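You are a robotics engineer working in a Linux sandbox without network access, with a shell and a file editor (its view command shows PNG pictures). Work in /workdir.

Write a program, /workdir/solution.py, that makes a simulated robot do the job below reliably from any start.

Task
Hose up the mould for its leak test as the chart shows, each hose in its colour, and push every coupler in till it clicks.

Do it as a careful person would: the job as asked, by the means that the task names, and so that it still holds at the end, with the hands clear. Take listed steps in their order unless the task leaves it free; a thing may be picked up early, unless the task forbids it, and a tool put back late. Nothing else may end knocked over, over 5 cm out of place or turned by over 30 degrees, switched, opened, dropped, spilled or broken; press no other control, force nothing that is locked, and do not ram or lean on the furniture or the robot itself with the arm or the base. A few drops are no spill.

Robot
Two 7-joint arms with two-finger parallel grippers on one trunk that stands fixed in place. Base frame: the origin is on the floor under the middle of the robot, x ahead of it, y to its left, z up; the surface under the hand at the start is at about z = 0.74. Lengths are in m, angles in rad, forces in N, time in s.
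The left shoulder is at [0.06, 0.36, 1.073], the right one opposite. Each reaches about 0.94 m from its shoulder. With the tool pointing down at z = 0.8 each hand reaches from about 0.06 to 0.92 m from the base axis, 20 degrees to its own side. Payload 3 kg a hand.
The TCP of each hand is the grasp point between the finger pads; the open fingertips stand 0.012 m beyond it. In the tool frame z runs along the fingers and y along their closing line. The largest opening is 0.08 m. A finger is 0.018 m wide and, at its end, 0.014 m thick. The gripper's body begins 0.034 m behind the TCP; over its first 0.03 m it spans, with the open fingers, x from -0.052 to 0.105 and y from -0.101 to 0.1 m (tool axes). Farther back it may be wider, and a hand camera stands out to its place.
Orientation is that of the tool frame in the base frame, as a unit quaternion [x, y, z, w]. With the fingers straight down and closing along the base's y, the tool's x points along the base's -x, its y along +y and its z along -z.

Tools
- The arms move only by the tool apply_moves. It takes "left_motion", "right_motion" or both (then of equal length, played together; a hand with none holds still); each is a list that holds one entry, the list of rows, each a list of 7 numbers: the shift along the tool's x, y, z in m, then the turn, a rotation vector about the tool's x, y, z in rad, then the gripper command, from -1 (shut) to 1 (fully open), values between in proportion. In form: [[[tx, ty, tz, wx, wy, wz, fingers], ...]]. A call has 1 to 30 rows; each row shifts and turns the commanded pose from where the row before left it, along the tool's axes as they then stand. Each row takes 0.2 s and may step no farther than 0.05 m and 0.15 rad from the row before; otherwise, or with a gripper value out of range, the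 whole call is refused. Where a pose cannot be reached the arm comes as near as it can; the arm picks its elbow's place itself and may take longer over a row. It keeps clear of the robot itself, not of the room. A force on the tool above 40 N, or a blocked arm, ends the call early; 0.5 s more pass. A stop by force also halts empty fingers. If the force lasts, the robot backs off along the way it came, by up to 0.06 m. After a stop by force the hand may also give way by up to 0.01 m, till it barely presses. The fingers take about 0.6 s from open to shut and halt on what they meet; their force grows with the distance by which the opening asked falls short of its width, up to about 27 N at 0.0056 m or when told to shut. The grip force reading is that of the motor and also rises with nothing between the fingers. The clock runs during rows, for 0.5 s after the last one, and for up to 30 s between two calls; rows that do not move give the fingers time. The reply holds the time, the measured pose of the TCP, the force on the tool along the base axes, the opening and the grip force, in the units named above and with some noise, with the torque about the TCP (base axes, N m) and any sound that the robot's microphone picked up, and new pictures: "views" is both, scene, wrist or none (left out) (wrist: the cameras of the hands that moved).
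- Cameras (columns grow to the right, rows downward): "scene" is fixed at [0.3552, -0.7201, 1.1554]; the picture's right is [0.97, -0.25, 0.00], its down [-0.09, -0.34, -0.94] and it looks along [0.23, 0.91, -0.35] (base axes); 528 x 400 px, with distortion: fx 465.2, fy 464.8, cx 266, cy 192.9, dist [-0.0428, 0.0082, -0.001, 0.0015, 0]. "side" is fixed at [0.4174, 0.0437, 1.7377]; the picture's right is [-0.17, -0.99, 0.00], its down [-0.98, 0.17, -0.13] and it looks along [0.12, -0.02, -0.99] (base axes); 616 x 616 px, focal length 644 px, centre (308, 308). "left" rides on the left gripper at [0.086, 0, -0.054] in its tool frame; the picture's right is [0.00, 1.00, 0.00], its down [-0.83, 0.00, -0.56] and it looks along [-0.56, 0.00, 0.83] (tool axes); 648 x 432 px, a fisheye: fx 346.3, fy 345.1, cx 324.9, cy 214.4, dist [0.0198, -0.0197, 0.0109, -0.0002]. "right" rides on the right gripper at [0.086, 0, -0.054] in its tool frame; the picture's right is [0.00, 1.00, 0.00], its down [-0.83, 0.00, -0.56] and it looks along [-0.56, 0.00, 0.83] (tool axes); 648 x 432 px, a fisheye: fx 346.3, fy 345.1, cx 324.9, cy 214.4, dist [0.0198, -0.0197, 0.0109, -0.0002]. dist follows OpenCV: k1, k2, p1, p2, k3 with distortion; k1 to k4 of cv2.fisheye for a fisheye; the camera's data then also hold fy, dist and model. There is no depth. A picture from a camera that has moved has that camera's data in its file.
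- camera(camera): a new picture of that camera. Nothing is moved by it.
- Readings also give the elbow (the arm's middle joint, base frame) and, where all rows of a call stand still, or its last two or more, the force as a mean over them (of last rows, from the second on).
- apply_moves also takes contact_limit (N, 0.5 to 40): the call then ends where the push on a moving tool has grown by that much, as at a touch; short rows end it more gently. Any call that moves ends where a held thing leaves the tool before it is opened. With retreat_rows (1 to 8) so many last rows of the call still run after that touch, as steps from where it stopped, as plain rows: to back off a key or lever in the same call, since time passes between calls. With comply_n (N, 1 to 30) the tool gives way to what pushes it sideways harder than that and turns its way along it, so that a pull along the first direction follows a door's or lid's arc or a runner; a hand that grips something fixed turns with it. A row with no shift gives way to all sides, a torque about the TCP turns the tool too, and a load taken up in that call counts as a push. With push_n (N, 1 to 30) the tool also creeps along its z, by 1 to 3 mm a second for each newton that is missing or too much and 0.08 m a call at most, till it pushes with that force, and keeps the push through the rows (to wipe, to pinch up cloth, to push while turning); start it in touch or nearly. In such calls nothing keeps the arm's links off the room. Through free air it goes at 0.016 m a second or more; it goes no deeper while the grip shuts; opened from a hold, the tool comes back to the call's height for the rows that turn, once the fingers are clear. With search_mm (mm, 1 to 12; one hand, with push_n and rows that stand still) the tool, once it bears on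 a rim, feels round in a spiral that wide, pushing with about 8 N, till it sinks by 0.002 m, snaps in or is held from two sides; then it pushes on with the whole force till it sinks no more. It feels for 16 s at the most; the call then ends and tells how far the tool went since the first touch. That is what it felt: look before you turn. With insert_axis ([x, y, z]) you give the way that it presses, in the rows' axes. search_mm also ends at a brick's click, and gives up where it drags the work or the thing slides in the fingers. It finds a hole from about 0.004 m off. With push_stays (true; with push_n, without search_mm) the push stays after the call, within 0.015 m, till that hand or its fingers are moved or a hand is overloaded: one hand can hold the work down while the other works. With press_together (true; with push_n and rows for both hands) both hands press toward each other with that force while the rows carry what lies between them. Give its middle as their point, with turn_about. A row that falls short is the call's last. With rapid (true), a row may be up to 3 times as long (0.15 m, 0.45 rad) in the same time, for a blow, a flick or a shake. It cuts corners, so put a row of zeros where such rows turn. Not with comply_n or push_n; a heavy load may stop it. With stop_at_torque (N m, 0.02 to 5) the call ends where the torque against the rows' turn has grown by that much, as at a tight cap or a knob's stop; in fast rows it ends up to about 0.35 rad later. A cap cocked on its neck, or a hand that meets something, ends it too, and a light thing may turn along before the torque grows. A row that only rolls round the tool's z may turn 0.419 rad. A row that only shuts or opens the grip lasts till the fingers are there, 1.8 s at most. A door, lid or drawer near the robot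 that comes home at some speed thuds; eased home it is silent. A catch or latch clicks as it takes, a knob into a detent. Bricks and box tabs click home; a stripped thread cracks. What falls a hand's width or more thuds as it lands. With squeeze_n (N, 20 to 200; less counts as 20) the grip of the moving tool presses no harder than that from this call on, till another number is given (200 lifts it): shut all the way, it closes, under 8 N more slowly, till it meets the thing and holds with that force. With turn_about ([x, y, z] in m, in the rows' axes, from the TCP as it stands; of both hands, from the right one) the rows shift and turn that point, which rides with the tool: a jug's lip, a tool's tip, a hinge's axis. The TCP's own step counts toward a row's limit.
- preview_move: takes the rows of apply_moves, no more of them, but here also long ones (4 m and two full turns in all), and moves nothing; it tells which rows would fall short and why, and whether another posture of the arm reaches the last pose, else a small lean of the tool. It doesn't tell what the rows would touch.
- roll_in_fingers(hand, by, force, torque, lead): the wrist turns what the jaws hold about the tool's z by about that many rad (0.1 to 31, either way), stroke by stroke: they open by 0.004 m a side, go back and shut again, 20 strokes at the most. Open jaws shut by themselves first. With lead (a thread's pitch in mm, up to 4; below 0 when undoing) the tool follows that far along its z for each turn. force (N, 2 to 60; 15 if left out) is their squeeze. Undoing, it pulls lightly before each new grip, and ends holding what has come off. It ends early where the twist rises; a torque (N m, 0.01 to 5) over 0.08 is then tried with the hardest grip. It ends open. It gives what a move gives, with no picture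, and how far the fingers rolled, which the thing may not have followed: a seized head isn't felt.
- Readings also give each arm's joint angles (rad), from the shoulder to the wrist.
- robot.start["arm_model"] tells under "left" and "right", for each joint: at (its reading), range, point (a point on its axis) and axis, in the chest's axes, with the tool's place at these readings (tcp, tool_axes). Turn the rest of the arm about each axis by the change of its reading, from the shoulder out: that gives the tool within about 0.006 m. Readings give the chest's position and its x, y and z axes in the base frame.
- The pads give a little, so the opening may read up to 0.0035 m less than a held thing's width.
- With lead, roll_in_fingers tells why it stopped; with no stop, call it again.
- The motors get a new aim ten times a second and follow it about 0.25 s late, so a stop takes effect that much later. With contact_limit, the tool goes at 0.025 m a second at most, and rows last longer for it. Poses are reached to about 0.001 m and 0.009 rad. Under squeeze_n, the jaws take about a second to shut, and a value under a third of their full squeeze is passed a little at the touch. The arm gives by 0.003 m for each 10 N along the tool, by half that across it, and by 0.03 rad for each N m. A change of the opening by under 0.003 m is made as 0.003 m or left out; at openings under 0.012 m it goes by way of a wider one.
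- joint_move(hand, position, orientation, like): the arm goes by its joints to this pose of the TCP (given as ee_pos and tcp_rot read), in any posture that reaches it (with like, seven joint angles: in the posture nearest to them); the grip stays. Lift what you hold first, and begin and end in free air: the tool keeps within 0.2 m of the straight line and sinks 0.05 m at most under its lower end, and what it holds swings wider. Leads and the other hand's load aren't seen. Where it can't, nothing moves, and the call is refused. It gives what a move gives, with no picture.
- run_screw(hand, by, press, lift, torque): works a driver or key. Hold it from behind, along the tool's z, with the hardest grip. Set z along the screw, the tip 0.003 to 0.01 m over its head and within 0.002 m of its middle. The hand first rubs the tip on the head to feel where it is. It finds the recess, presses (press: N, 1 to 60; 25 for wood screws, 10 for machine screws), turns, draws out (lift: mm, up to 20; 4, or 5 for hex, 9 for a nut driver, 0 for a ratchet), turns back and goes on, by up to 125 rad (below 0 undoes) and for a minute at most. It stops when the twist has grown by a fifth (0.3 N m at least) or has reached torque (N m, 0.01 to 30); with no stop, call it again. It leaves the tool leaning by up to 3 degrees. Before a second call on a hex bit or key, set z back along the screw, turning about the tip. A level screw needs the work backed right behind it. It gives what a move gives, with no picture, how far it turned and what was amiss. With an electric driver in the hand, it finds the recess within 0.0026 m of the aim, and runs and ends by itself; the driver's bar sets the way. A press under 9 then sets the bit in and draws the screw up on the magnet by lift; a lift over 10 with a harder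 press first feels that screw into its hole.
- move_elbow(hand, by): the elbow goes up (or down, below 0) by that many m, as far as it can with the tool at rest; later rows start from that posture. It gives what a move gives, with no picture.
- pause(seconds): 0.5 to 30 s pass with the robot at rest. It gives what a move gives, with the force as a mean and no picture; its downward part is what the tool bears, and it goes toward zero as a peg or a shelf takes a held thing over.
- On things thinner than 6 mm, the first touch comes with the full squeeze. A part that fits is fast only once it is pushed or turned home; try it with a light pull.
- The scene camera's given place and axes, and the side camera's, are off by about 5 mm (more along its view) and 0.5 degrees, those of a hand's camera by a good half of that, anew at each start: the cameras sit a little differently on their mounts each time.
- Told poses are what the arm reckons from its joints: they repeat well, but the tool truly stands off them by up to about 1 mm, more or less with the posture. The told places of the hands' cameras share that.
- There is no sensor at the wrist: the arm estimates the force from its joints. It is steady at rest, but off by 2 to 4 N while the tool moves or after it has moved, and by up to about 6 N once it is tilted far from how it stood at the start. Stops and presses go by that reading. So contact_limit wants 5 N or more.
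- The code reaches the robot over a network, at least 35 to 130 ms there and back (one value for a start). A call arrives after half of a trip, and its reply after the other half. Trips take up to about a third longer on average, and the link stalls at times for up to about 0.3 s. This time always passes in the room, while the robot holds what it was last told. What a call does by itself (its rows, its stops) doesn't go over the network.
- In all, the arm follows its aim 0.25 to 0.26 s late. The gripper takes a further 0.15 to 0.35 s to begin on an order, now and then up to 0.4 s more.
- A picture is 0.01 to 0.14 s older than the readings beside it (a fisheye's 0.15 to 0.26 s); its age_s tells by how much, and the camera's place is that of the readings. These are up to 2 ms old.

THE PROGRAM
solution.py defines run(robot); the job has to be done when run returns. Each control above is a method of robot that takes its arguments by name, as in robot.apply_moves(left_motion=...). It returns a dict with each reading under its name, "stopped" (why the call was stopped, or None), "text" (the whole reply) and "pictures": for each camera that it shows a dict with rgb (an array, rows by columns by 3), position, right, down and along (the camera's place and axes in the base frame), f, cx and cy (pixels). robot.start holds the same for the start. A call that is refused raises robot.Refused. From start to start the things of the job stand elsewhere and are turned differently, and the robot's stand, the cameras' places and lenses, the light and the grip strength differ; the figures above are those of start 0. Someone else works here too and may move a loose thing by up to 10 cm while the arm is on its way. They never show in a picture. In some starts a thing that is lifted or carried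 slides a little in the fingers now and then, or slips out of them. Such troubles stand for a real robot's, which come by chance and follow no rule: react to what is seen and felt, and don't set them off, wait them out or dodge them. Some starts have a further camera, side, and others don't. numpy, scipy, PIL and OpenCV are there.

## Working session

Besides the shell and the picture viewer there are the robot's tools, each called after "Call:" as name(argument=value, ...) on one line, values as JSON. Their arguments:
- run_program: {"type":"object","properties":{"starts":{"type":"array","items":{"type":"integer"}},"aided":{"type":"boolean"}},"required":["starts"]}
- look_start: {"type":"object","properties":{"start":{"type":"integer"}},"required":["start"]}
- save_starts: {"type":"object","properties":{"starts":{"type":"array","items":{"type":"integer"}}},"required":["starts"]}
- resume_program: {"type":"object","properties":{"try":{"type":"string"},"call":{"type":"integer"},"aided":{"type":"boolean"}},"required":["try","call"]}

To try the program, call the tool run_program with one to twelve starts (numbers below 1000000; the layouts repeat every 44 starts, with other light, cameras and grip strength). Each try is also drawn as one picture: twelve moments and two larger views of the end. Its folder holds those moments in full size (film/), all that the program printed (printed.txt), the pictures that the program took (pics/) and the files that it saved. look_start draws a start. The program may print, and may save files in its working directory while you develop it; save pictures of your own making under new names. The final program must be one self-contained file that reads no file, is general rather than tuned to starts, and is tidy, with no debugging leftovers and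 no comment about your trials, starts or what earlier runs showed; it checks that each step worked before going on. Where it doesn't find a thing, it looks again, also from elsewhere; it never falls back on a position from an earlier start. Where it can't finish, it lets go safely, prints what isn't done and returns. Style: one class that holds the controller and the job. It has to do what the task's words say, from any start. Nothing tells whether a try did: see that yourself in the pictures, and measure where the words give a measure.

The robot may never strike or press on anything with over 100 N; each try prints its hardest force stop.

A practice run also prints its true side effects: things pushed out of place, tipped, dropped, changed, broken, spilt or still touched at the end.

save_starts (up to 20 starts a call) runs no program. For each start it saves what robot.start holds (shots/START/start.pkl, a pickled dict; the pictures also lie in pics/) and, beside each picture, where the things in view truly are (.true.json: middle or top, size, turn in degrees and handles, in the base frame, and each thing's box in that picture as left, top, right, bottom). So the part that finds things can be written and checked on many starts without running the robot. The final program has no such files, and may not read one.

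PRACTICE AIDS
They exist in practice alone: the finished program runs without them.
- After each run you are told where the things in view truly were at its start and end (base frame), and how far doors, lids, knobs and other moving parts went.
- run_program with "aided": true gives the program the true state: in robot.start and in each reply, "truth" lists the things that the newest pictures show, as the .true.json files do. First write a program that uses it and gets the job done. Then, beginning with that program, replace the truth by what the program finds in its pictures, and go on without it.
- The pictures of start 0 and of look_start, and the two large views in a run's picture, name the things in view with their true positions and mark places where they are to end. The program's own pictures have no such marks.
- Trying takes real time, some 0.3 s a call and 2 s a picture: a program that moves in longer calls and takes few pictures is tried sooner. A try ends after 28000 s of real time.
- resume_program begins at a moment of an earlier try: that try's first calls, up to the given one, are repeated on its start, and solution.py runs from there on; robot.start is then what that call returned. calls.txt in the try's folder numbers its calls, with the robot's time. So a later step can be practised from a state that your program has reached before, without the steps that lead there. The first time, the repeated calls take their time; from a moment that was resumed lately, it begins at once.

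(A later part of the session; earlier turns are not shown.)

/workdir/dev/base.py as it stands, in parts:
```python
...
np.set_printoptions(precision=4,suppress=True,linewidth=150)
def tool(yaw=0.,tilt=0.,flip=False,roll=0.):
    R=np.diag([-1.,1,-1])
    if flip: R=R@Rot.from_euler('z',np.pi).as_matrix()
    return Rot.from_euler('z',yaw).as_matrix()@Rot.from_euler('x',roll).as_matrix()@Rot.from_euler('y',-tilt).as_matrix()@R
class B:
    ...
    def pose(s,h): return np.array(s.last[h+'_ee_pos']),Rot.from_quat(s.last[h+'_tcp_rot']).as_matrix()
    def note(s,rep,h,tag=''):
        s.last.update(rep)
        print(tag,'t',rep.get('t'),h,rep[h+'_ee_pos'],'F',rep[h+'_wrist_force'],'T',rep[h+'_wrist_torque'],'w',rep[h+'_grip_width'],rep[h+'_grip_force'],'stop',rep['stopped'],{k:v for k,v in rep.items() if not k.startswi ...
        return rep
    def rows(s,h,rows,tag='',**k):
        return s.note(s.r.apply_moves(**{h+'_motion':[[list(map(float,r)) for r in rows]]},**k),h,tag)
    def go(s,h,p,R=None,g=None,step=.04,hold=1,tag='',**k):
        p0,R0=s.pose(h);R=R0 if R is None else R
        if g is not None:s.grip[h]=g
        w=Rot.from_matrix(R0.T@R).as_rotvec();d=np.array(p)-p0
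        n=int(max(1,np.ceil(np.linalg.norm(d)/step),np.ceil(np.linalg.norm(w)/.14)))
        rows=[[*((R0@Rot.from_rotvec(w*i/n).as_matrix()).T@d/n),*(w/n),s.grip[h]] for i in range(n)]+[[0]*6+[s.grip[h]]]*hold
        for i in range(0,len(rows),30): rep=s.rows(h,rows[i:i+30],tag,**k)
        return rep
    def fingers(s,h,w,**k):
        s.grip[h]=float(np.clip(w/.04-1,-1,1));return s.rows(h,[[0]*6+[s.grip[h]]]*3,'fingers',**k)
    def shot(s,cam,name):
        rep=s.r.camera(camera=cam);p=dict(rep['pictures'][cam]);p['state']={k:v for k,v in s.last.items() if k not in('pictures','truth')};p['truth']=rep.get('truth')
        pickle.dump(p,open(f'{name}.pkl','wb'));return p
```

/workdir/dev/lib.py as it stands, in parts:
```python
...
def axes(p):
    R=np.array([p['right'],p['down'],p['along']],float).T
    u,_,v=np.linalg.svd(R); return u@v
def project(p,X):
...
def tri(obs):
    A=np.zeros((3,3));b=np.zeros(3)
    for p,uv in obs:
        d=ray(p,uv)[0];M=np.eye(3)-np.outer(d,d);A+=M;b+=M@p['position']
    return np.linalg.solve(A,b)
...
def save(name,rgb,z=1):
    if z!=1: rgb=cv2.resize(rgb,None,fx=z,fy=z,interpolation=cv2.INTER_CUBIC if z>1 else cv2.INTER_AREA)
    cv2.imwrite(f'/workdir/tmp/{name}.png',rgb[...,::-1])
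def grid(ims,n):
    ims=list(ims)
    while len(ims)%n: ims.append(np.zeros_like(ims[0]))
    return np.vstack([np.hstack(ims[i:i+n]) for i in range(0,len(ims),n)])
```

Call:
run_program(starts=[0], aided=true)

```text
start 0: the program ran to its end; ended at 17 s after 19 calls; force stops 0; side effects: none; picture: runs/005_start0/film.png
truly, at the start (base frame, m): blue hose middle [0.473, 0.055, 0.744]; blue coupler middle [0.582, 0.033, 0.748], turned -112.0 degrees; blue coupler middle [0.566, -0.006, 0.748], turned -112.0 degrees; blue hose middle [0.524, 0.149, 0.744]; blue coupler middle [0.635, 0.161, 0.748], turned -94.0 degrees; blue coupler middle [0.632, 0.119, 0.748], turned -94.0 degrees; red hose middle [0.491, 0.279, 0.744]; red coupler middle [0.599, 0.254, 0.748], turned -114.0 degrees; red coupler middle [0.582, 0.216, 0.748], turned -114.0 degrees; red hose middle [0.528, -0.144, 0.744]; red coupler middle [0.629, -0.098, 0.748], turned -76.0 degrees; red coupler middle [0.639, -0.139, 0.748], turned -76.0 degrees; black hose middle [0.467, -0.225, 0.744]; black coupler middle [0.558, -0.182, 0.748], turned -77.0 degrees; black coupler middle [0.567, -0.223, 0.748], turned -77.0 degrees; guide bush middle [0.62, 0.38, 0.753], turned -90.0 degrees
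truly, at the end (base frame, m): blue hose middle [0.473, 0.055, 0.744]; blue coupler middle [0.582, 0.033, 0.748], turned -112.0 degrees; blue coupler middle [0.566, -0.006, 0.748], turned -112.0 degrees; blue hose middle [0.524, 0.149, 0.744]; blue coupler middle [0.635, 0.161, 0.748], turned -94.0 degrees; blue coupler middle [0.632, 0.119, 0.748], turned -94.0 degrees; red hose middle [0.491, 0.279, 0.744]; red coupler middle [0.599, 0.254, 0.748], turned -114.0 degrees; red coupler middle [0.582, 0.216, 0.748], turned -114.0 degrees; red hose middle [0.528, -0.144, 0.744]; red coupler middle [0.629, -0.098, 0.748], turned -76.0 degrees; red coupler middle [0.639, -0.139, 0.748], turned -76.0 degrees; black hose middle [0.467, -0.225, 0.744]; black coupler middle [0.558, -0.182, 0.748], turned -77.0 degrees; black coupler middle [0.567, -0.223, 0.748], turned -77.0 degrees; guide bush middle [0.62, 0.38, 0.753], turned -90.0 degrees
0.04] w 0.08 0.0 stop None {"right joints allow a turn about the tool's z of": [2.967, -4.363]}
a t 5.2 right [0.4204, -0.4199, 0.9999] F [0.5, -0.6, 0.3] T [-0.04, 0.14, -0.02] w 0.08 0.1 stop None {"right joints allow a turn about the tool's z of": [4.538, -2.793]}
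b t 8.5 right [0.6008, -0.1704, 0.8606] F [0.4, 1.0, -0.7] T [-0.06, 0.09, -0.08] w 0.08 0.0 stop None {"right joints allow a turn about the tool's z of": [2.443, -4.712]}
dict_keys(['position', 'right', 'down', 'along', 'f', 'cx', 'cy', 'fy', 'dist', 'model', 'age_s', 'rgb', 'state', 'truth'])
b t 9.7 right [0.6199, -0.1697, 0.82] F [1.5, 0.8, -0.6] T [0.01, 0.11, 0.07] w 0.08 0.0 stop None {"right joints allow a turn about the tool's z of": [2.793, -5.236]}
b t 11.3 right [0.5998, -0.1201, 0.8001] F [0.1, 0.4, 0.8] T [-0.18, -0.17, -0.13] w 0.08 0.0 stop None {"right joints allow a turn about the tool's z of": [2.269, -4.712]}
b t 12.9 right [0.6003, -0.1209, 0.92] F [-0.6, -0.2, -0.3] T [-0.09, 0.05, -0.08] w 0.08 0.1 stop None {"right joints allow a turn about the tool's z of": [1.92, -4.538]}
fingers t 15.1 right [0.6003, -0.121, 0.9197] F [-0.6, -0.4, -0.6] T [-0.06, 0.08, -0.07] w 0.0158 0.0 stop None {"right joints allow a turn about the tool's z of": [1.92, -4.538]}
fingers t 16.6 right [0.6003, -0.121, 0.9197] F [-0.6, -0.5, -0.5] T [-0.03, 0.08, -0.08] w 0.0 20.1 stop None {"right joints allow a turn about the tool's z of": [1.92, -4.538]}
t: 16.6
left_ee_pos: [0.5838, 0.3221, 1.0155]
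left_tcp_rot: [-0.001, 1.0, 0.0, 0.0]
left_wrist_force: [1.3, 1.4, -0.6]
left_mean force: [1.27, 1.32, -0.75]
left_wrist_torque: [-0.27, 0.12, -0.09]
left_grip_width: 0.08
left_grip_force: 0.1
left_joint angles: [0.096, -0.003, -0.023, 2.225, 0.0, 0.92, 0.075]
left_elbow: [0.141, 0.354, 1.3889]
right_ee_pos: [0.6003, -0.121, 0.9197]
right_tcp_rot: [0.003, 0.969, 0.003, -0.246]
right_wrist_force: [-0.6, -0.5, -0.5]
right_mean force: [-0.62, -0.39, -0.52]
right_wrist_torque: [-0.03, 0.08, -0.08]
right_grip_width: 0.0
right_grip_force: 20.1
right_joint angles: [0.36, 0.574, -0.002, 1.604, 0.178, 1.433, 0.298]
right_elbow: [0.2859, -0.275, 1.2931]
right joints allow a turn about the tool's z of: [1.92, -4.538]
chest position: [0.0001, -0.0001, 1.073]
chest axes: [[1.0, 0.0, 0.0], [0.0, 1.0, 0.0], [0.0, 0.0, 1.0]]
right hand would fall short: row 1 (row 1: joint 7 at its end (1 is at the shoulder); short by 0.001 m and 0.768 rad; another posture of the arm reaches the last pose)
every row is in reach
taken
```

```bash
cd /workdir; ls runs/005_start0 runs/005_start0/*/ | head -60; cat runs/005_start0/calls.txt | head -8; cd dev; python3 -c "
from lib import *
L=lambda n:pickle.load(open(f'../runs/005_start0/{n}.pkl','rb'))
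save('a',grid([L(f'v{i}')['rgb'] for i in range(1,7)],2))
save('b',grid([L(f'hand{i}')['rgb'] for i in range(1,3)],2),1.7)
"
```

```text
runs/005_start0:
calls.txt
film
film.png
hand1.pkl
hand2.pkl
pics
printed.txt
solution.py
v1.pkl
v2.pkl
v3.pkl
v4.pkl
v5.pkl
v6.pkl

runs/005_start0/film/:
00_0s.png
01_0s.png
02_2s.png
03_2s.png
04_5s.png
05_5s.png
06_11s.png
07_11s.png
08_17s.png
09_17s.png
10_17s.png
11_17s.png

runs/005_start0/pics/:
000_left.json
000_left.png
000_right.json
000_right.png
000_scene.json
000_scene.png
000_side.json
000_side.png
002_scene.json
002_scene.png
004_scene.json
004_scene.png
006_right.json
006_right.png
008_right.json
008_right.png
011_right.json
011_right.png
013_right.json
013_right.png
015_right.json
015_right.png
018_right.json
018_right.png
021_right.json
021_right.png
1 2.0 s apply_moves
2 2.0 s camera
3 5.2 s apply_moves
4 5.2 s camera
5 8.5 s apply_moves
6 8.6 s camera
7 9.7 s apply_moves
8 9.8 s camera
```

View /workdir/tmp/a.png

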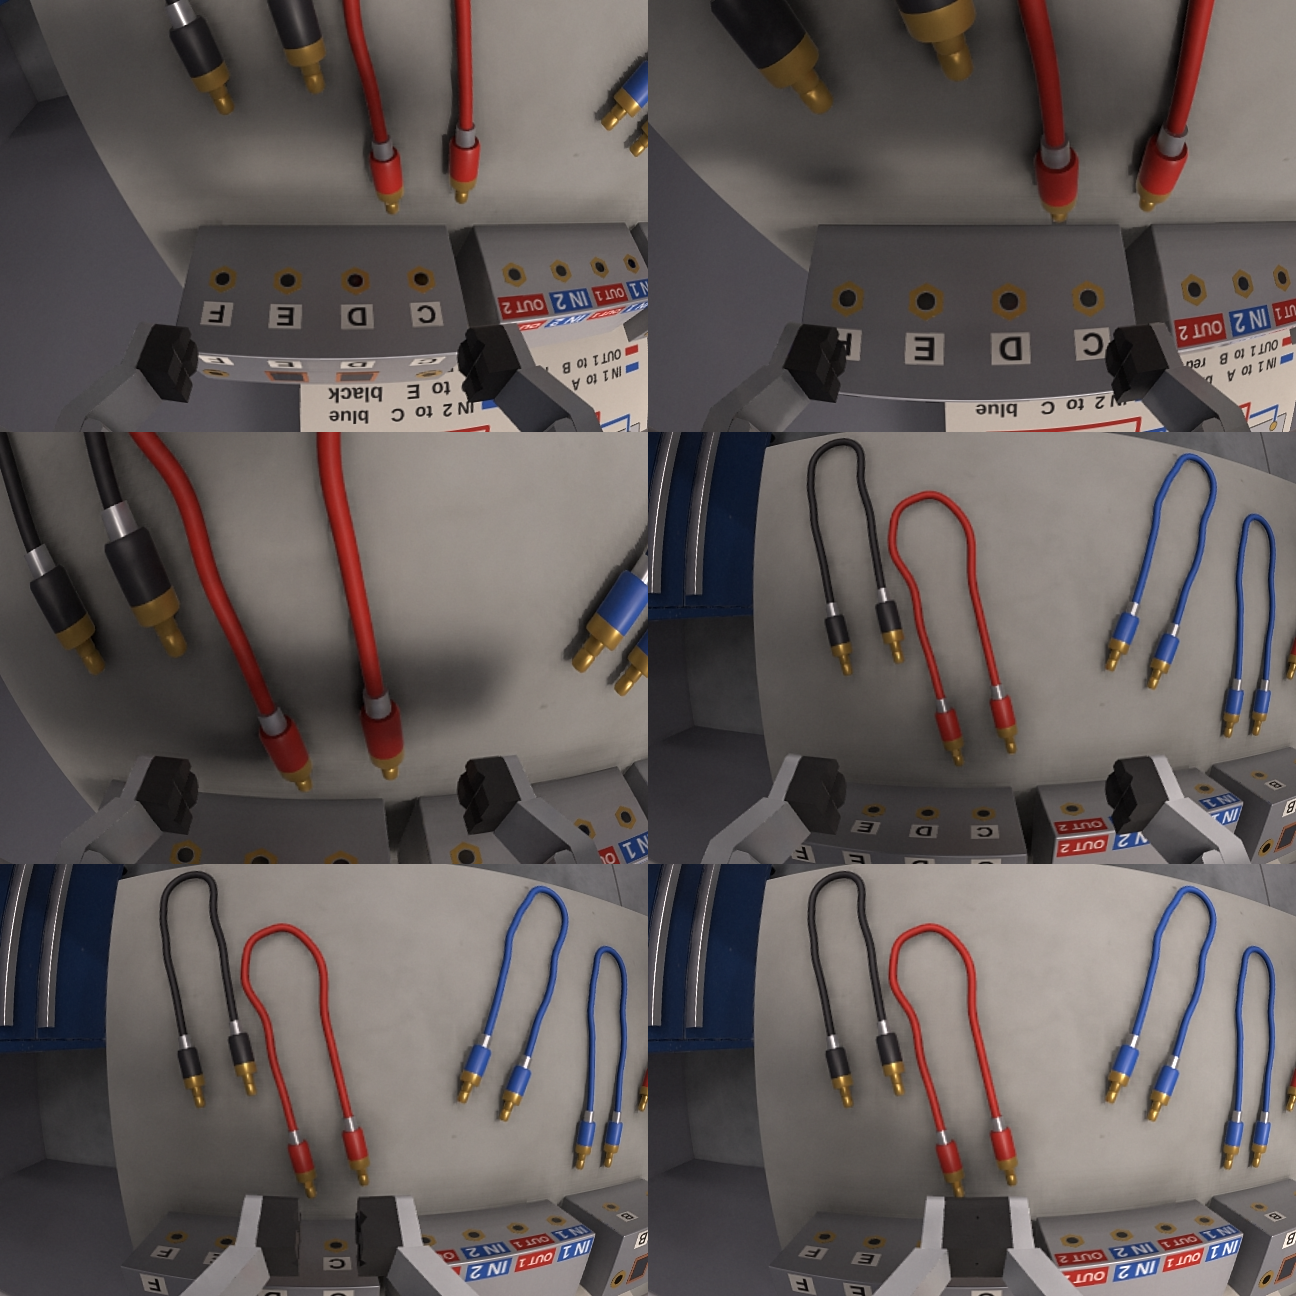

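View /workdir/tmp/b.png

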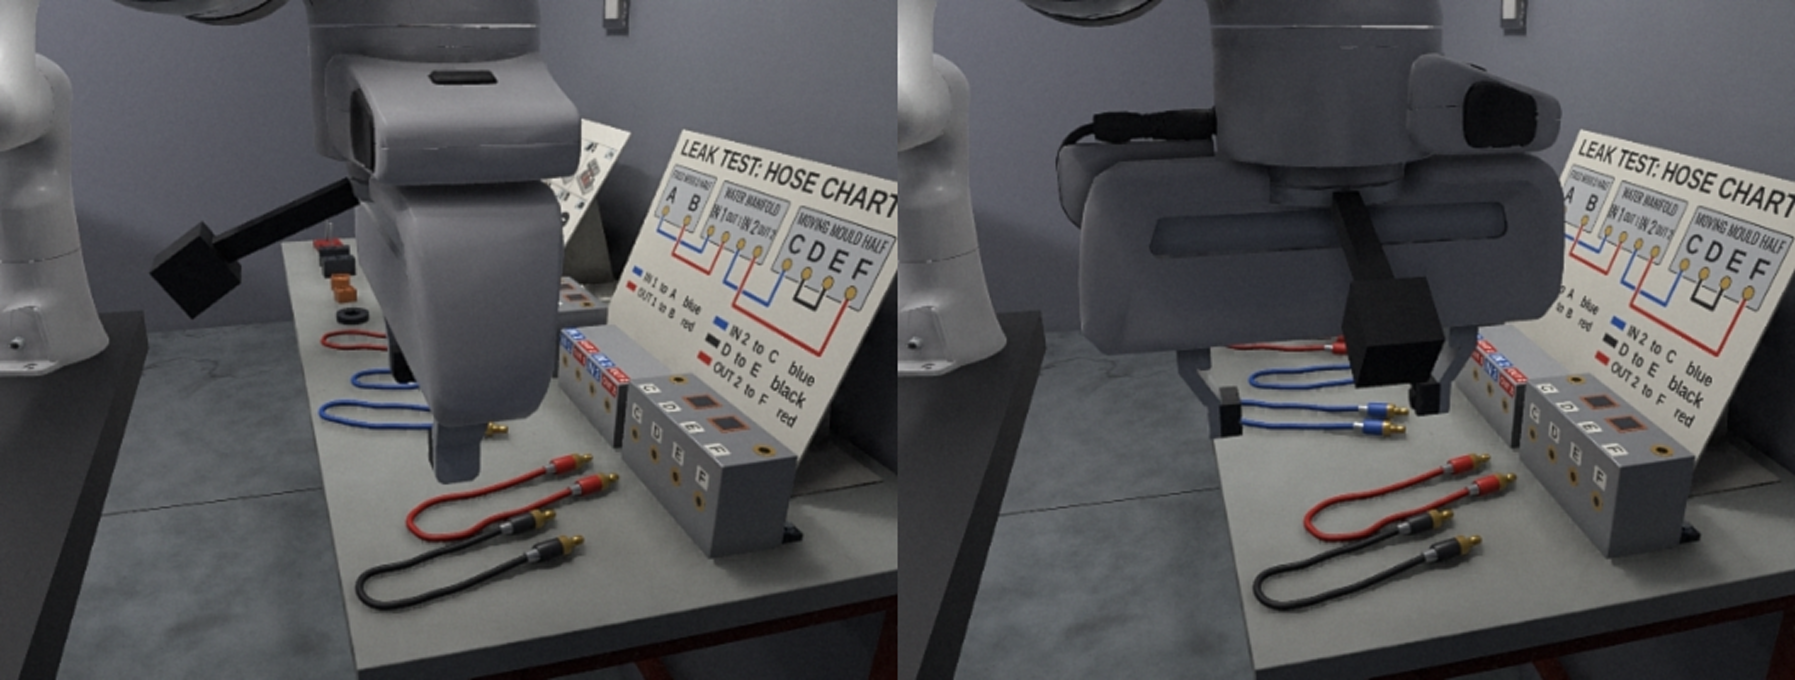

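```bash
cd /workdir/dev; python3 -c "
from lib import *
np.set_printoptions(precision=4,suppress=True)
L=lambda n:pickle.load(open(f'../runs/005_start0/{n}.pkl','rb'))
def rect(p,c,u,v,w,h,s):
    a,b=np.meshgrid((np.arange(int(w/s))-int(w/s)/2)*s,(np.arange(int(h/s))-int(h/s)/2)*s)
    X=np.array(c)+a[...,None]*np.array(u)+b[...,None]*np.array(v)
    m=project(p,X).astype(np.float32);im=cv2.remap(p['rgb'],m[...,0],m[...,1],cv2.INTER_CUBIC)
    for i in range(0,im.shape[1],int(.005/s+.5)): im[:8,i]=255
    for i in range(0,im.shape[0],int(.005/s+.5)): im[i,:8]=255
    return im
a=np.radians(13);u=[np.cos(a),np.sin(a),0];v=[np.sin(a),-np.cos(a),0]
ims=[rect(L('v3'),[.558,-.182,.748],u,v,.07,.03,.0001),rect(L('v4'),[.558,-.182,.748],u,v,.07,.03,.0001),rect(L('v2'),[.7,-.1715,.78],[0,-1,0],[0,0,-1],.07,.03,.0001),rect(L('v1'),[.7,-.1715,.78],[0,-1,0],[0,0,-1],.07,.03,.0001)]
pad=cv2.resize(L('v5')['rgb'][320:432,230:430],(700,392),interpolation=cv2.INTER_CUBIC);pad2=cv2.resize(L('v3')['rgb'][310:422,60:260],(700,392),interpolation=cv2.INTER_CUBIC)
g=lambda x:(255*(x/255.)**.55).astype(np.uint8)
save('a',np.vstack([grid(ims,2),g(np.hstack([pad,pad2]))]))
v1,v2=L('v1'),L('v2')
for a,b in zip([(222,279),(287.5,280.5),(355,280.5),(421,279),(514,274)],[(200,298.5),(278,301),(360.5,301),(440,298),(546,289)]): print(tri([(v1,a),(v2,b)]))
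"
```

```text
[ 0.6923 -0.2367  0.7884]
[ 0.6927 -0.1948  0.7882]
[ 0.6923 -0.153   0.7884]
[ 0.6917 -0.1112  0.7887]
[ 0.69   -0.0444  0.7893]
```

View /workdir/tmp/a.png

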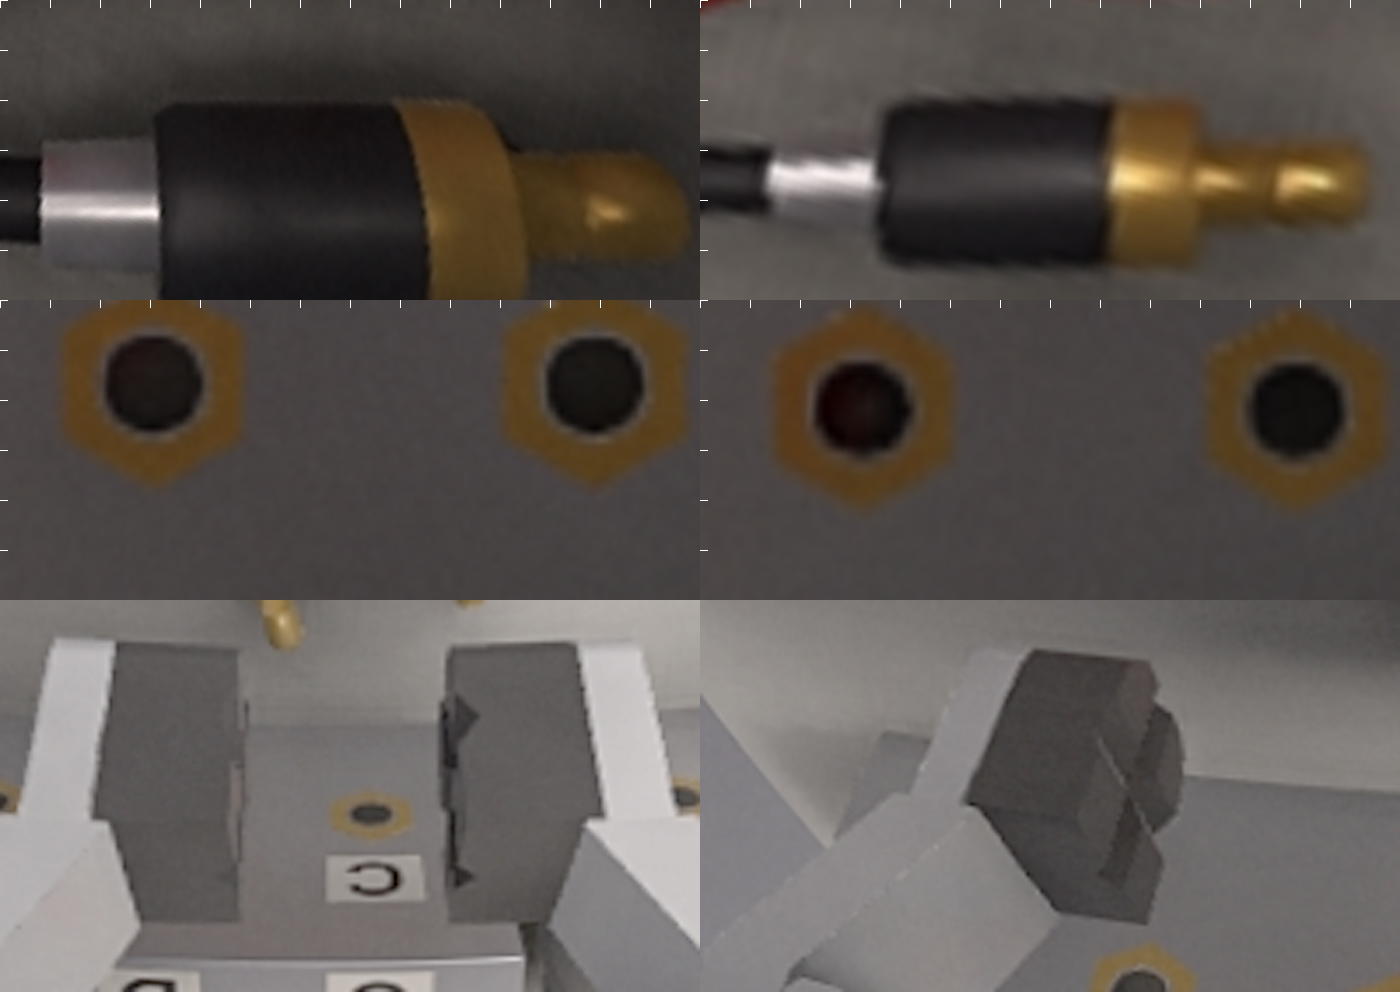

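```bash
cd /workdir; cat > dev/e2.py <<'EOF'
def camat(b,h,c,target,yaw,roll=0.):
    d=np.array(target)-np.array(c);el=np.arctan2(-d[2],np.hypot(d[0],d[1]))
    tilt=np.radians(55.8)-el
    R=tool(yaw,tilt,roll=roll);b.go(h,np.array(c)-R@[.086,0,-.054],R,hold=2)
def run(robot):
    b=B(robot)
    for h,sg in (('right',-1),('left',1)):
        k=0
        for y in (.10*sg,.0,):
            y0=y+(-.03 if h=='right' else 0.03)
            for c,yaw,roll,dz in (([.50,y0,.98],0,0,0),([.52,y0,.87],0,0,0.0),([.54,y0+.1,.92],-.55,0,0),([.54,y0-.1,.92],.55,0,0),([.52,y0,.94],0,.4,0),([.52,y0,.94],0,-.4,0),([.55,y0,.92],0,0,-.06)):
                camat(b,h,c,[.695,y0,.785+dz],yaw,roll);b.shot(h,f'{h}{k:02d}');k+=1
        b.go(h,[.5,.35*sg,1.05],tool())
EOF
cat dev/base.py dev/e2.py > solution.py
```

```text
(no output)
```

Call:
run_program(starts=[0])

```text
start 0: the program ran to its end; ended at 62 s after 58 calls; force stops 0; side effects: none; picture: runs/006_start0/film.png
truly, at the start (base frame, m): blue hose middle [0.473, 0.055, 0.744]; blue coupler middle [0.582, 0.033, 0.748], turned -112.0 degrees; blue coupler middle [0.566, -0.006, 0.748], turned -112.0 degrees; blue hose middle [0.524, 0.149, 0.744]; blue coupler middle [0.635, 0.161, 0.748], turned -94.0 degrees; blue coupler middle [0.632, 0.119, 0.748], turned -94.0 degrees; red hose middle [0.491, 0.279, 0.744]; red coupler middle [0.599, 0.254, 0.748], turned -114.0 degrees; red coupler middle [0.582, 0.216, 0.748], turned -114.0 degrees; red hose middle [0.528, -0.144, 0.744]; red coupler middle [0.629, -0.098, 0.748], turned -76.0 degrees; red coupler middle [0.639, -0.139, 0.748], turned -76.0 degrees; black hose middle [0.467, -0.225, 0.744]; black coupler middle [0.558, -0.182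, 0.748], turned -77.0 degrees; black coupler middle [0.567, -0.223, 0.748], turned -77.0 degrees; guide bush middle [0.62, 0.38, 0.753], turned -90.0 degrees
truly, at the end (base frame, m): blue hose middle [0.473, 0.055, 0.744]; blue coupler middle [0.582, 0.033, 0.748], turned -112.0 degrees; blue coupler middle [0.566, -0.006, 0.748], turned -112.0 degrees; blue hose middle [0.524, 0.149, 0.744]; blue coupler middle [0.635, 0.161, 0.748], turned -94.0 degrees; blue coupler middle [0.632, 0.119, 0.748], turned -94.0 degrees; red hose middle [0.491, 0.279, 0.744]; red coupler middle [0.599, 0.254, 0.748], turned -114.0 degrees; red coupler middle [0.582, 0.216, 0.748], turned -114.0 degrees; red hose middle [0.528, -0.144, 0.744]; red coupler middle [0.629, -0.098, 0.748], turned -76.0 degrees; red coupler middle [0.639, -0.139, 0.748], turned -76.0 degrees; black hose middle [0.467, -0.225, 0.744]; black coupler middle [0.558, -0.182, 0.748], turned -77.0 degrees; black coupler middle [0.567, -0.223, 0.748], turned -77.0 degrees; locating ring middle [0.475, 0.38, 0.745], turned -90.0 degrees
0.1302, 0.943] F [0.4, 1.4, 0.4] T [-0.23, 0.07, 0.1] w 0.08 0.1 stop None {"left joints allow a turn about the tool's z of": [4.363, -1.571]}
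 t 34.9 left [0.622, 0.1297, 0.866] F [2.4, -0.6, 0.2] T [-0.03, 0.18, 0.18] w 0.08 0.0 stop None {"left joints allow a turn about the tool's z of": [5.236, -2.443]}
 t 36.9 left [0.6247, 0.1787, 0.8984] F [1.3, 0.6, -0.1] T [-0.23, 0.07, -0.15] w 0.08 0.0 stop None {"left joints allow a turn about the tool's z of": [4.189, -3.142]}
 t 39.5 left [0.6248, 0.0811, 0.8975] F [1.3, 0.1, -0.2] T [-0.08, 0.12, -0.01] w 0.08 0.0 stop None {"left joints allow a turn about the tool's z of": [5.411, -1.571]}
 t 41.5 left [0.6169, 0.1422, 0.9113] F [0.8, -0.4, 0.2] T [0.08, -0.07, 0.07] w 0.08 0.0 stop None {"left joints allow a turn about the tool's z of": [4.712, -1.222]}
 t 43.7 left [0.6164, 0.1183, 0.9114] F [2.0, 0.8, -0.2] T [-0.22, 0.16, -0.12] w 0.08 0.0 stop None {"left joints allow a turn about the tool's z of": [4.712, -2.269]}
 t 45.5 left [0.6384, 0.1299, 0.8694] F [0.7, 1.0, -0.1] T [-0.32, -0.02, 0.08] w 0.08 0.1 stop None {"left joints allow a turn about the tool's z of": [4.712, -2.269]}
 t 47.3 left [0.5948, 0.0299, 0.9434] F [1.6, -0.1, -1.0] T [-0.1, 0.01, -0.07] w 0.08 0.1 stop None {"left joints allow a turn about the tool's z of": [4.887, -1.396]}
 t 48.9 left [0.6222, 0.0294, 0.8662] F [1.9, 1.3, 0.3] T [-0.22, 0.16, 0.06] w 0.08 0.0 stop None {"left joints allow a turn about the tool's z of": [5.236, -2.269]}
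 t 50.9 left [0.6241, 0.0783, 0.8974] F [1.8, -0.3, -0.3] T [-0.06, 0.12, 0.0] w 0.08 0.1 stop None {"left joints allow a turn about the tool's z of": [4.363, -2.967]}
 t 53.5 left [0.6246, -0.0178, 0.8989] F [1.2, -0.2, -2.0] T [-0.02, 0.13, -0.04] w 0.08 0.0 stop None {"left joints allow a turn about the tool's z of": [5.411, -1.396]}
 t 55.5 left [0.6167, 0.0418, 0.9111] F [1.1, 0.4, 0.7] T [-0.04, -0.13, 0.09] w 0.08 0.1 stop None {"left joints allow a turn about the tool's z of": [4.887, -2.094]}
 t 57.7 left [0.6169, 0.0182, 0.9109] F [1.6, 0.6, 0.1] T [-0.22, 0.14, -0.08] w 0.08 0.0 stop None {"left joints allow a turn about the tool's z of": [4.887, -2.094]}
 t 59.5 left [0.6379, 0.0302, 0.8698] F [0.3, -0.4, 0.1] T [-0.2, 0.0, -0.04] w 0.08 0.0 stop None {"left joints allow a turn about the tool's z of": [4.712, -2.094]}
 t 62.4 left [0.5003, 0.3501, 1.0501] F [0.9, 0.3, -0.8] T [-0.08, -0.08, -0.01] w 0.08 0.0 stop None {"left joints allow a turn about the tool's z of": [3.84, -2.793]}
```

```bash
cd /workdir/dev; cat > ba.py <<'EOF'
from lib import *
from scipy.optimize import least_squares
from scipy.spatial.transform import Rotation as Rot
np.set_printoptions(precision=4,suppress=True,linewidth=150)
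Y=np.array([.228,.154,.083,.041,-.001,-.043,-.111,-.153,-.195,-.237])
P0=np.c_[np.full(10,.695),Y,np.full(10,.785)]
S=.0003;N=45
g=(np.arange(-N,N+1))*S;A,Bb=np.meshgrid(g,g)
t=(np.arange(-24,25))*S;r=np.hypot(*np.meshgrid(t,t))
T=np.where(r<.0045,-1,np.where((r>.0055)&(r<.0075),1,0)).astype(np.float32)
def find(p,c):
    X=c+A[...,None]*[0,-1,0]+Bb[...,None]*[0,0,-1]
    m=project(p,X).astype(np.float32)
    u=project(p,c)
    if not(12<u[0]<636 and 12<u[1]<420): return None
    d=c-p['position']
    if d[0]/np.linalg.norm(d)<.4: return None
    im=cv2.remap(p['rgb'],m[...,0],m[...,1],cv2.INTER_CUBIC).astype(np.float32)
    f=im[...,0]*.7+im[...,1]*.3
    s=cv2.matchTemplate(f,T,cv2.TM_CCOEFF_NORMED);j,i=np.unravel_index(s.argmax(),s.shape)
    if s.max()<.7 or min(i,j)==0 or max(i,j)==len(s)-1:return None
    dx=.5*(s[j,i-1]-s[j,i+1])/(s[j,i-1]-2*s[j,i]+s[j,i+1]);dy=.5*(s[j-1,i]-s[j+1,i])/(s[j-1,i]-2*s[j,i]+s[j+1,i])
    return project(p,c+np.array([0,-1,0])*(i+dx+24-N)*S+np.array([0,0,-1])*(j+dy+24-N)*S),s.max()
def corr(p,x):
    q=dict(p);R=axes(p);q['position']=p['position']+R@x[:3];R=R@Rot.from_rotvec(x[3:6]).as_matrix();q['right'],q['down'],q['along']=R.T;return q
if __name__=='__main__':
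  for h in ('right','left'):
    V=[pickle.load(open(f,'rb')) for f in sorted(glob.glob(f'../runs/006_start0/{h}*.pkl'))]
    x=np.r_[np.zeros(8),P0.ravel()]
    for it in range(2):
        O=[]
        for k,p in enumerate(V):
            for i in range(10):
                o=find(corr(p,x),x[8:].reshape(-1,3)[i])
                if o:O.append((k,i,*o))
        K=np.array([o[0] for o in O]);I=np.array([o[1] for o in O]);U=np.array([o[2] for o in O])
        def res(x,ks=range(len(V))):
            P=x[8:].reshape(-1,3);return np.concatenate([(project(corr(V[k],x),P[I[K==k]])-U[K==k]).ravel() for k in ks]+[(P-P0).ravel()*5,x[6:8],x[:3]/.003*.3,x[3:6]/.005*.3])
        s=least_squares(res,x,loss='soft_l1',x_scale=.001);x=s.x
    print(h,len(O),'rms',np.std(s.fun[:2*len(O)]),'cal mm',x[:3]*1e3,'deg',np.degrees(x[3:6]));print(np.c_[x[8:].reshape(-1,3),np.bincount(I,minlength=10)])
    for k in range(len(V)):
        e=(project(corr(V[k],x),x[8:].reshape(-1,3)[I[K==k]])-U[K==k]);print(k,len(e),e.mean(0).round(2),e.std(0).round(2),end=' | ')
    print()
    for p in V[:4]:
        st=p['state'];R=Rot.from_quat(st[h+'_tcp_rot']).as_matrix();print((p['position']-st[h+'_ee_pos'])@R,(R.T@axes(p))[:,2],(R.T@axes(p))[:,0])
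EOF
python3 ba.py
```

```text
right 120 rms 0.27181090843657246 cal mm [-1.5128 -2.3572  9.8508] deg [ 0.2184  0.1429 -0.2221]
[[ 0.687   0.2071  0.7862  2.    ]
 [ 0.6896  0.1404  0.7839  8.    ]
 [ 0.6897  0.0704  0.7838 13.    ]
 [ 0.6898  0.0304  0.7837 14.    ]
 [ 0.6899 -0.0096  0.7837 14.    ]
 [ 0.6901 -0.0496  0.7836 14.    ]
 [ 0.6903 -0.1146  0.7835 14.    ]
 [ 0.6905 -0.1545  0.7834 14.    ]
 [ 0.6906 -0.1945  0.7833 14.    ]
 [ 0.6907 -0.2345  0.7833 13.    ]]
0 9 [ 0.03 -0.21] [0.09 0.08] | 1 8 [-0.09 -0.09] [0.28 0.06] | 2 8 [-0.31  0.09] [0.08 0.04] | 3 8 [ 0.19 -0.71] [0.08 0.18] | 4 9 [ 0.07 -0.12] [0.22 0.17] | 5 7 [-0.28  0.53] [0.25 0.19] | 6 8 [0.22 0.1 ] [0.06 0.07] | 7 10 [0.51 0.04] [0.19 0.12] | 8 9 [-0.02  0.14] [0.12 0.07] | 9 9 [ 0.05 -0.12] [0.06 0.13] | 10 9 [-0.09  0.09] [0.19 0.06] | 11 9 [-0.26 -0.06] [0.1  0.22] | 12 8 [-0.05  0.18] [0.08 0.1 ] | 13 9 [-0.09  0.12] [0.14 0.09] | 
[ 0.0851 -0.0011 -0.0555] [-0.561   0.0006  0.8278] [-0.0004  1.     -0.0011]
[ 0.0849 -0.0008 -0.0548] [-0.5619 -0.0003  0.8272] [-0.0008  1.     -0.0002]
[ 0.0846 -0.0001 -0.0546] [-0.5615 -0.0013  0.8275] [0.     1.     0.0016]
[ 0.0855 -0.0014 -0.0551] [-0.562   0.0007  0.8271] [ 0.0011  1.     -0.0001]Traceback (most recent call last):
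  File "/workdir/dev/ba.py", line 39, in <module>
    s=least_squares(res,x,loss='soft_l1',x_scale=.001);x=s.x
    return func(*args, **kwargs)
    vector_fun = VectorFunction(
        fun_wrapped,
    ...<6 lines>...
        workers=workers
    )
    self._update_fun()
    ~~~~~~~~~~~~~~~~^^
    self.f = self.fun_wrapped(xp_copy(self.x))
             ~~~~~~~~~~~~~~~~^^^^^^^^^^^^^^^^^
    return np.atleast_1d(self.fun(x))
                         ~~~~~~~~^^^
    return self.f(x, *self.args, **self.kwargs)
           ~~~~~~^^^^^^^^^^^^^^^^^^^^^^^^^^^^^^
  File "/workdir/dev/ba.py", line 38, in res
    P=x[8:].reshape(-1,3);return np.concatenate([(project(corr(V[k],x),P[I[K==k]])-U[K==k]).ravel() for k in ks]+[(P-P0).ravel()*5,x[6:8],x[:3]/.003*.3,x[3:6]/.005*.3])
                                                                       ~^^^^^^^^^
IndexError: arrays used as indices must be of integer (or boolean) type
```

```bash
cd /workdir; python3 - <<'EOF'
s=open('dev/base.py').read()
s=s.replace("print(tag,'t'","log(tag,'t'").replace("k.startswith(('left_','right_','chest'))","k.startswith(('left','right','chest'))")
s=s.replace("def tool(","def log(*a): print(*a,file=open('log.txt','a'))\ndef tool(",1)
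open('dev/base.py','w').write(s)
EOF
cat > dev/e3.py <<'EOF'
PORT=dict(A=.210,B=.140,IN1=.070,OUT1=.030,IN2=-.010,OUT2=-.050,C=-.115,D=-.155,E=-.195,F=-.235)
TILT=np.radians(10)
def couplers(b,name):
    T=b.r.camera(camera='side')['truth']
    T=T['things'] if isinstance(T,dict) else T
    return [t for t in T if t['name']==name]
def plug(b,h,t,port,tag):
    yaw=np.radians(t['yaw']+90);yaw=(yaw+np.pi/2)%np.pi-np.pi/2
    u=np.array([np.cos(yaw),np.sin(yaw),0]);c=np.array(t['centre'])
    g=c-.009*u+[0,0,.006];R=tool(yaw,TILT)
    b.go(h,g+[0,0,.06],R,g=-.15,tag='over')
    b.go(h,g,R,step=.015,tag='down')
    b.shot(h,tag+'_0')
    b.fingers(h,0);b.fingers(h,0)
    b.shot(h,tag+'_1')
    b.go(h,g+[0,0,.036],R,step=.01,tag='lift')
    b.shot(h,tag+'_2')
    P=np.array([.690,PORT[port],.784+.006]);R=tool(0,TILT)
    b.go(h,P-[.037+.012,0,0],R,step=.015,tag='front')
    b.go(h,P-[.037+.004,0,0],R,step=.015,tag='front')
    b.shot(h,tag+'_3');b.shot('scene',tag+'_s')
    for i in range(12):
        rep=b.rows(h,[[*(R.T@[.002,0,0]),0,0,0,-1]],'in%d'%i)
        if rep[h+'_wrist_force'][0]<-28 or rep['stopped'] or 'click' in rep['text']:break
    log(rep['text'])
    b.shot(h,tag+'_4')
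    for i in range(4): rep=b.rows(h,[[*(R.T@[-.002,0,0]),0,0,0,-1]],'pull%d'%i)
    b.rows(h,[[*(R.T@[.003,0,0]),0,0,0,-1]],'back')
    b.fingers(h,.026)
    b.go(h,b.pose(h)[0]+[-.01,0,.06],tag='up')
    b.go(h,[.58,PORT[port],.92],tool(0,-.3),g=1)
    b.shot(h,tag+'_5');b.shot('scene',tag+'_t')
def run(robot):
    b=B(robot);h='right'
    T=couplers(b,'black coupler');log(T)
    plug(b,h,max(T,key=lambda t:t['centre'][1]),'D','a')
    T=b.r.camera(camera='right')['truth'];T=T['things'] if isinstance(T,dict) else T
    T=[t for t in T if t['name']=='black coupler'];log(T)
    plug(b,h,min(T,key=lambda t:t['centre'][2]),'E','b')
EOF
cat dev/base.py dev/e3.py > solution.py
```

```text
(no output)
```

Call:
run_program(starts=[0], aided=true)

```text
start 0: the program ran to its end; ended at 56 s after 72 calls; force stops 0; side effects: none; picture: runs/007_start0/film.png
truly, at the start (base frame, m): blue hose middle [0.473, 0.055, 0.744]; blue coupler middle [0.582, 0.033, 0.748], turned -112.0 degrees; blue coupler middle [0.566, -0.006, 0.748], turned -112.0 degrees; blue hose middle [0.524, 0.149, 0.744]; blue coupler middle [0.635, 0.161, 0.748], turned -94.0 degrees; blue coupler middle [0.632, 0.119, 0.748], turned -94.0 degrees; red hose middle [0.491, 0.279, 0.744]; red coupler middle [0.599, 0.254, 0.748], turned -114.0 degrees; red coupler middle [0.582, 0.216, 0.748], turned -114.0 degrees; red hose middle [0.528, -0.144, 0.744]; red coupler middle [0.629, -0.098, 0.748], turned -76.0 degrees; red coupler middle [0.639, -0.139, 0.748], turned -76.0 degrees; black hose middle [0.467, -0.225, 0.744]; black coupler middle [0.558, -0.182, 0.748], turned -77.0 degrees; black coupler middle [0.567, -0.223, 0.748], turned -77.0 degrees; guide bush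 middle [0.62, 0.38, 0.753], turned -90.0 degrees
truly, at the end (base frame, m): blue hose middle [0.473, 0.055, 0.744]; blue coupler middle [0.582, 0.033, 0.748], turned -112.0 degrees; blue coupler middle [0.566, -0.006, 0.748], turned -112.0 degrees; blue hose middle [0.524, 0.149, 0.744]; blue coupler middle [0.635, 0.161, 0.748], turned -94.0 degrees; blue coupler middle [0.632, 0.119, 0.748], turned -94.0 degrees; red hose middle [0.491, 0.279, 0.744]; red coupler middle [0.599, 0.254, 0.748], turned -114.0 degrees; red coupler middle [0.582, 0.216, 0.748], turned -114.0 degrees; red hose middle [0.529, -0.15, 0.744]; red coupler middle [0.629, -0.098, 0.748], turned -74.0 degrees; red coupler middle [0.64, -0.144, 0.748], turned -74.0 degrees; black hose middle [0.573, -0.184, 0.768]; black coupler middle [0.662, -0.167, 0.749], turned -95.0 degrees; black coupler middle [0.677, -0.195, 0.782], turned -90.0 degrees; guide bush middle [0.62, 0.38, 0.753], turned -90.0 degrees
```

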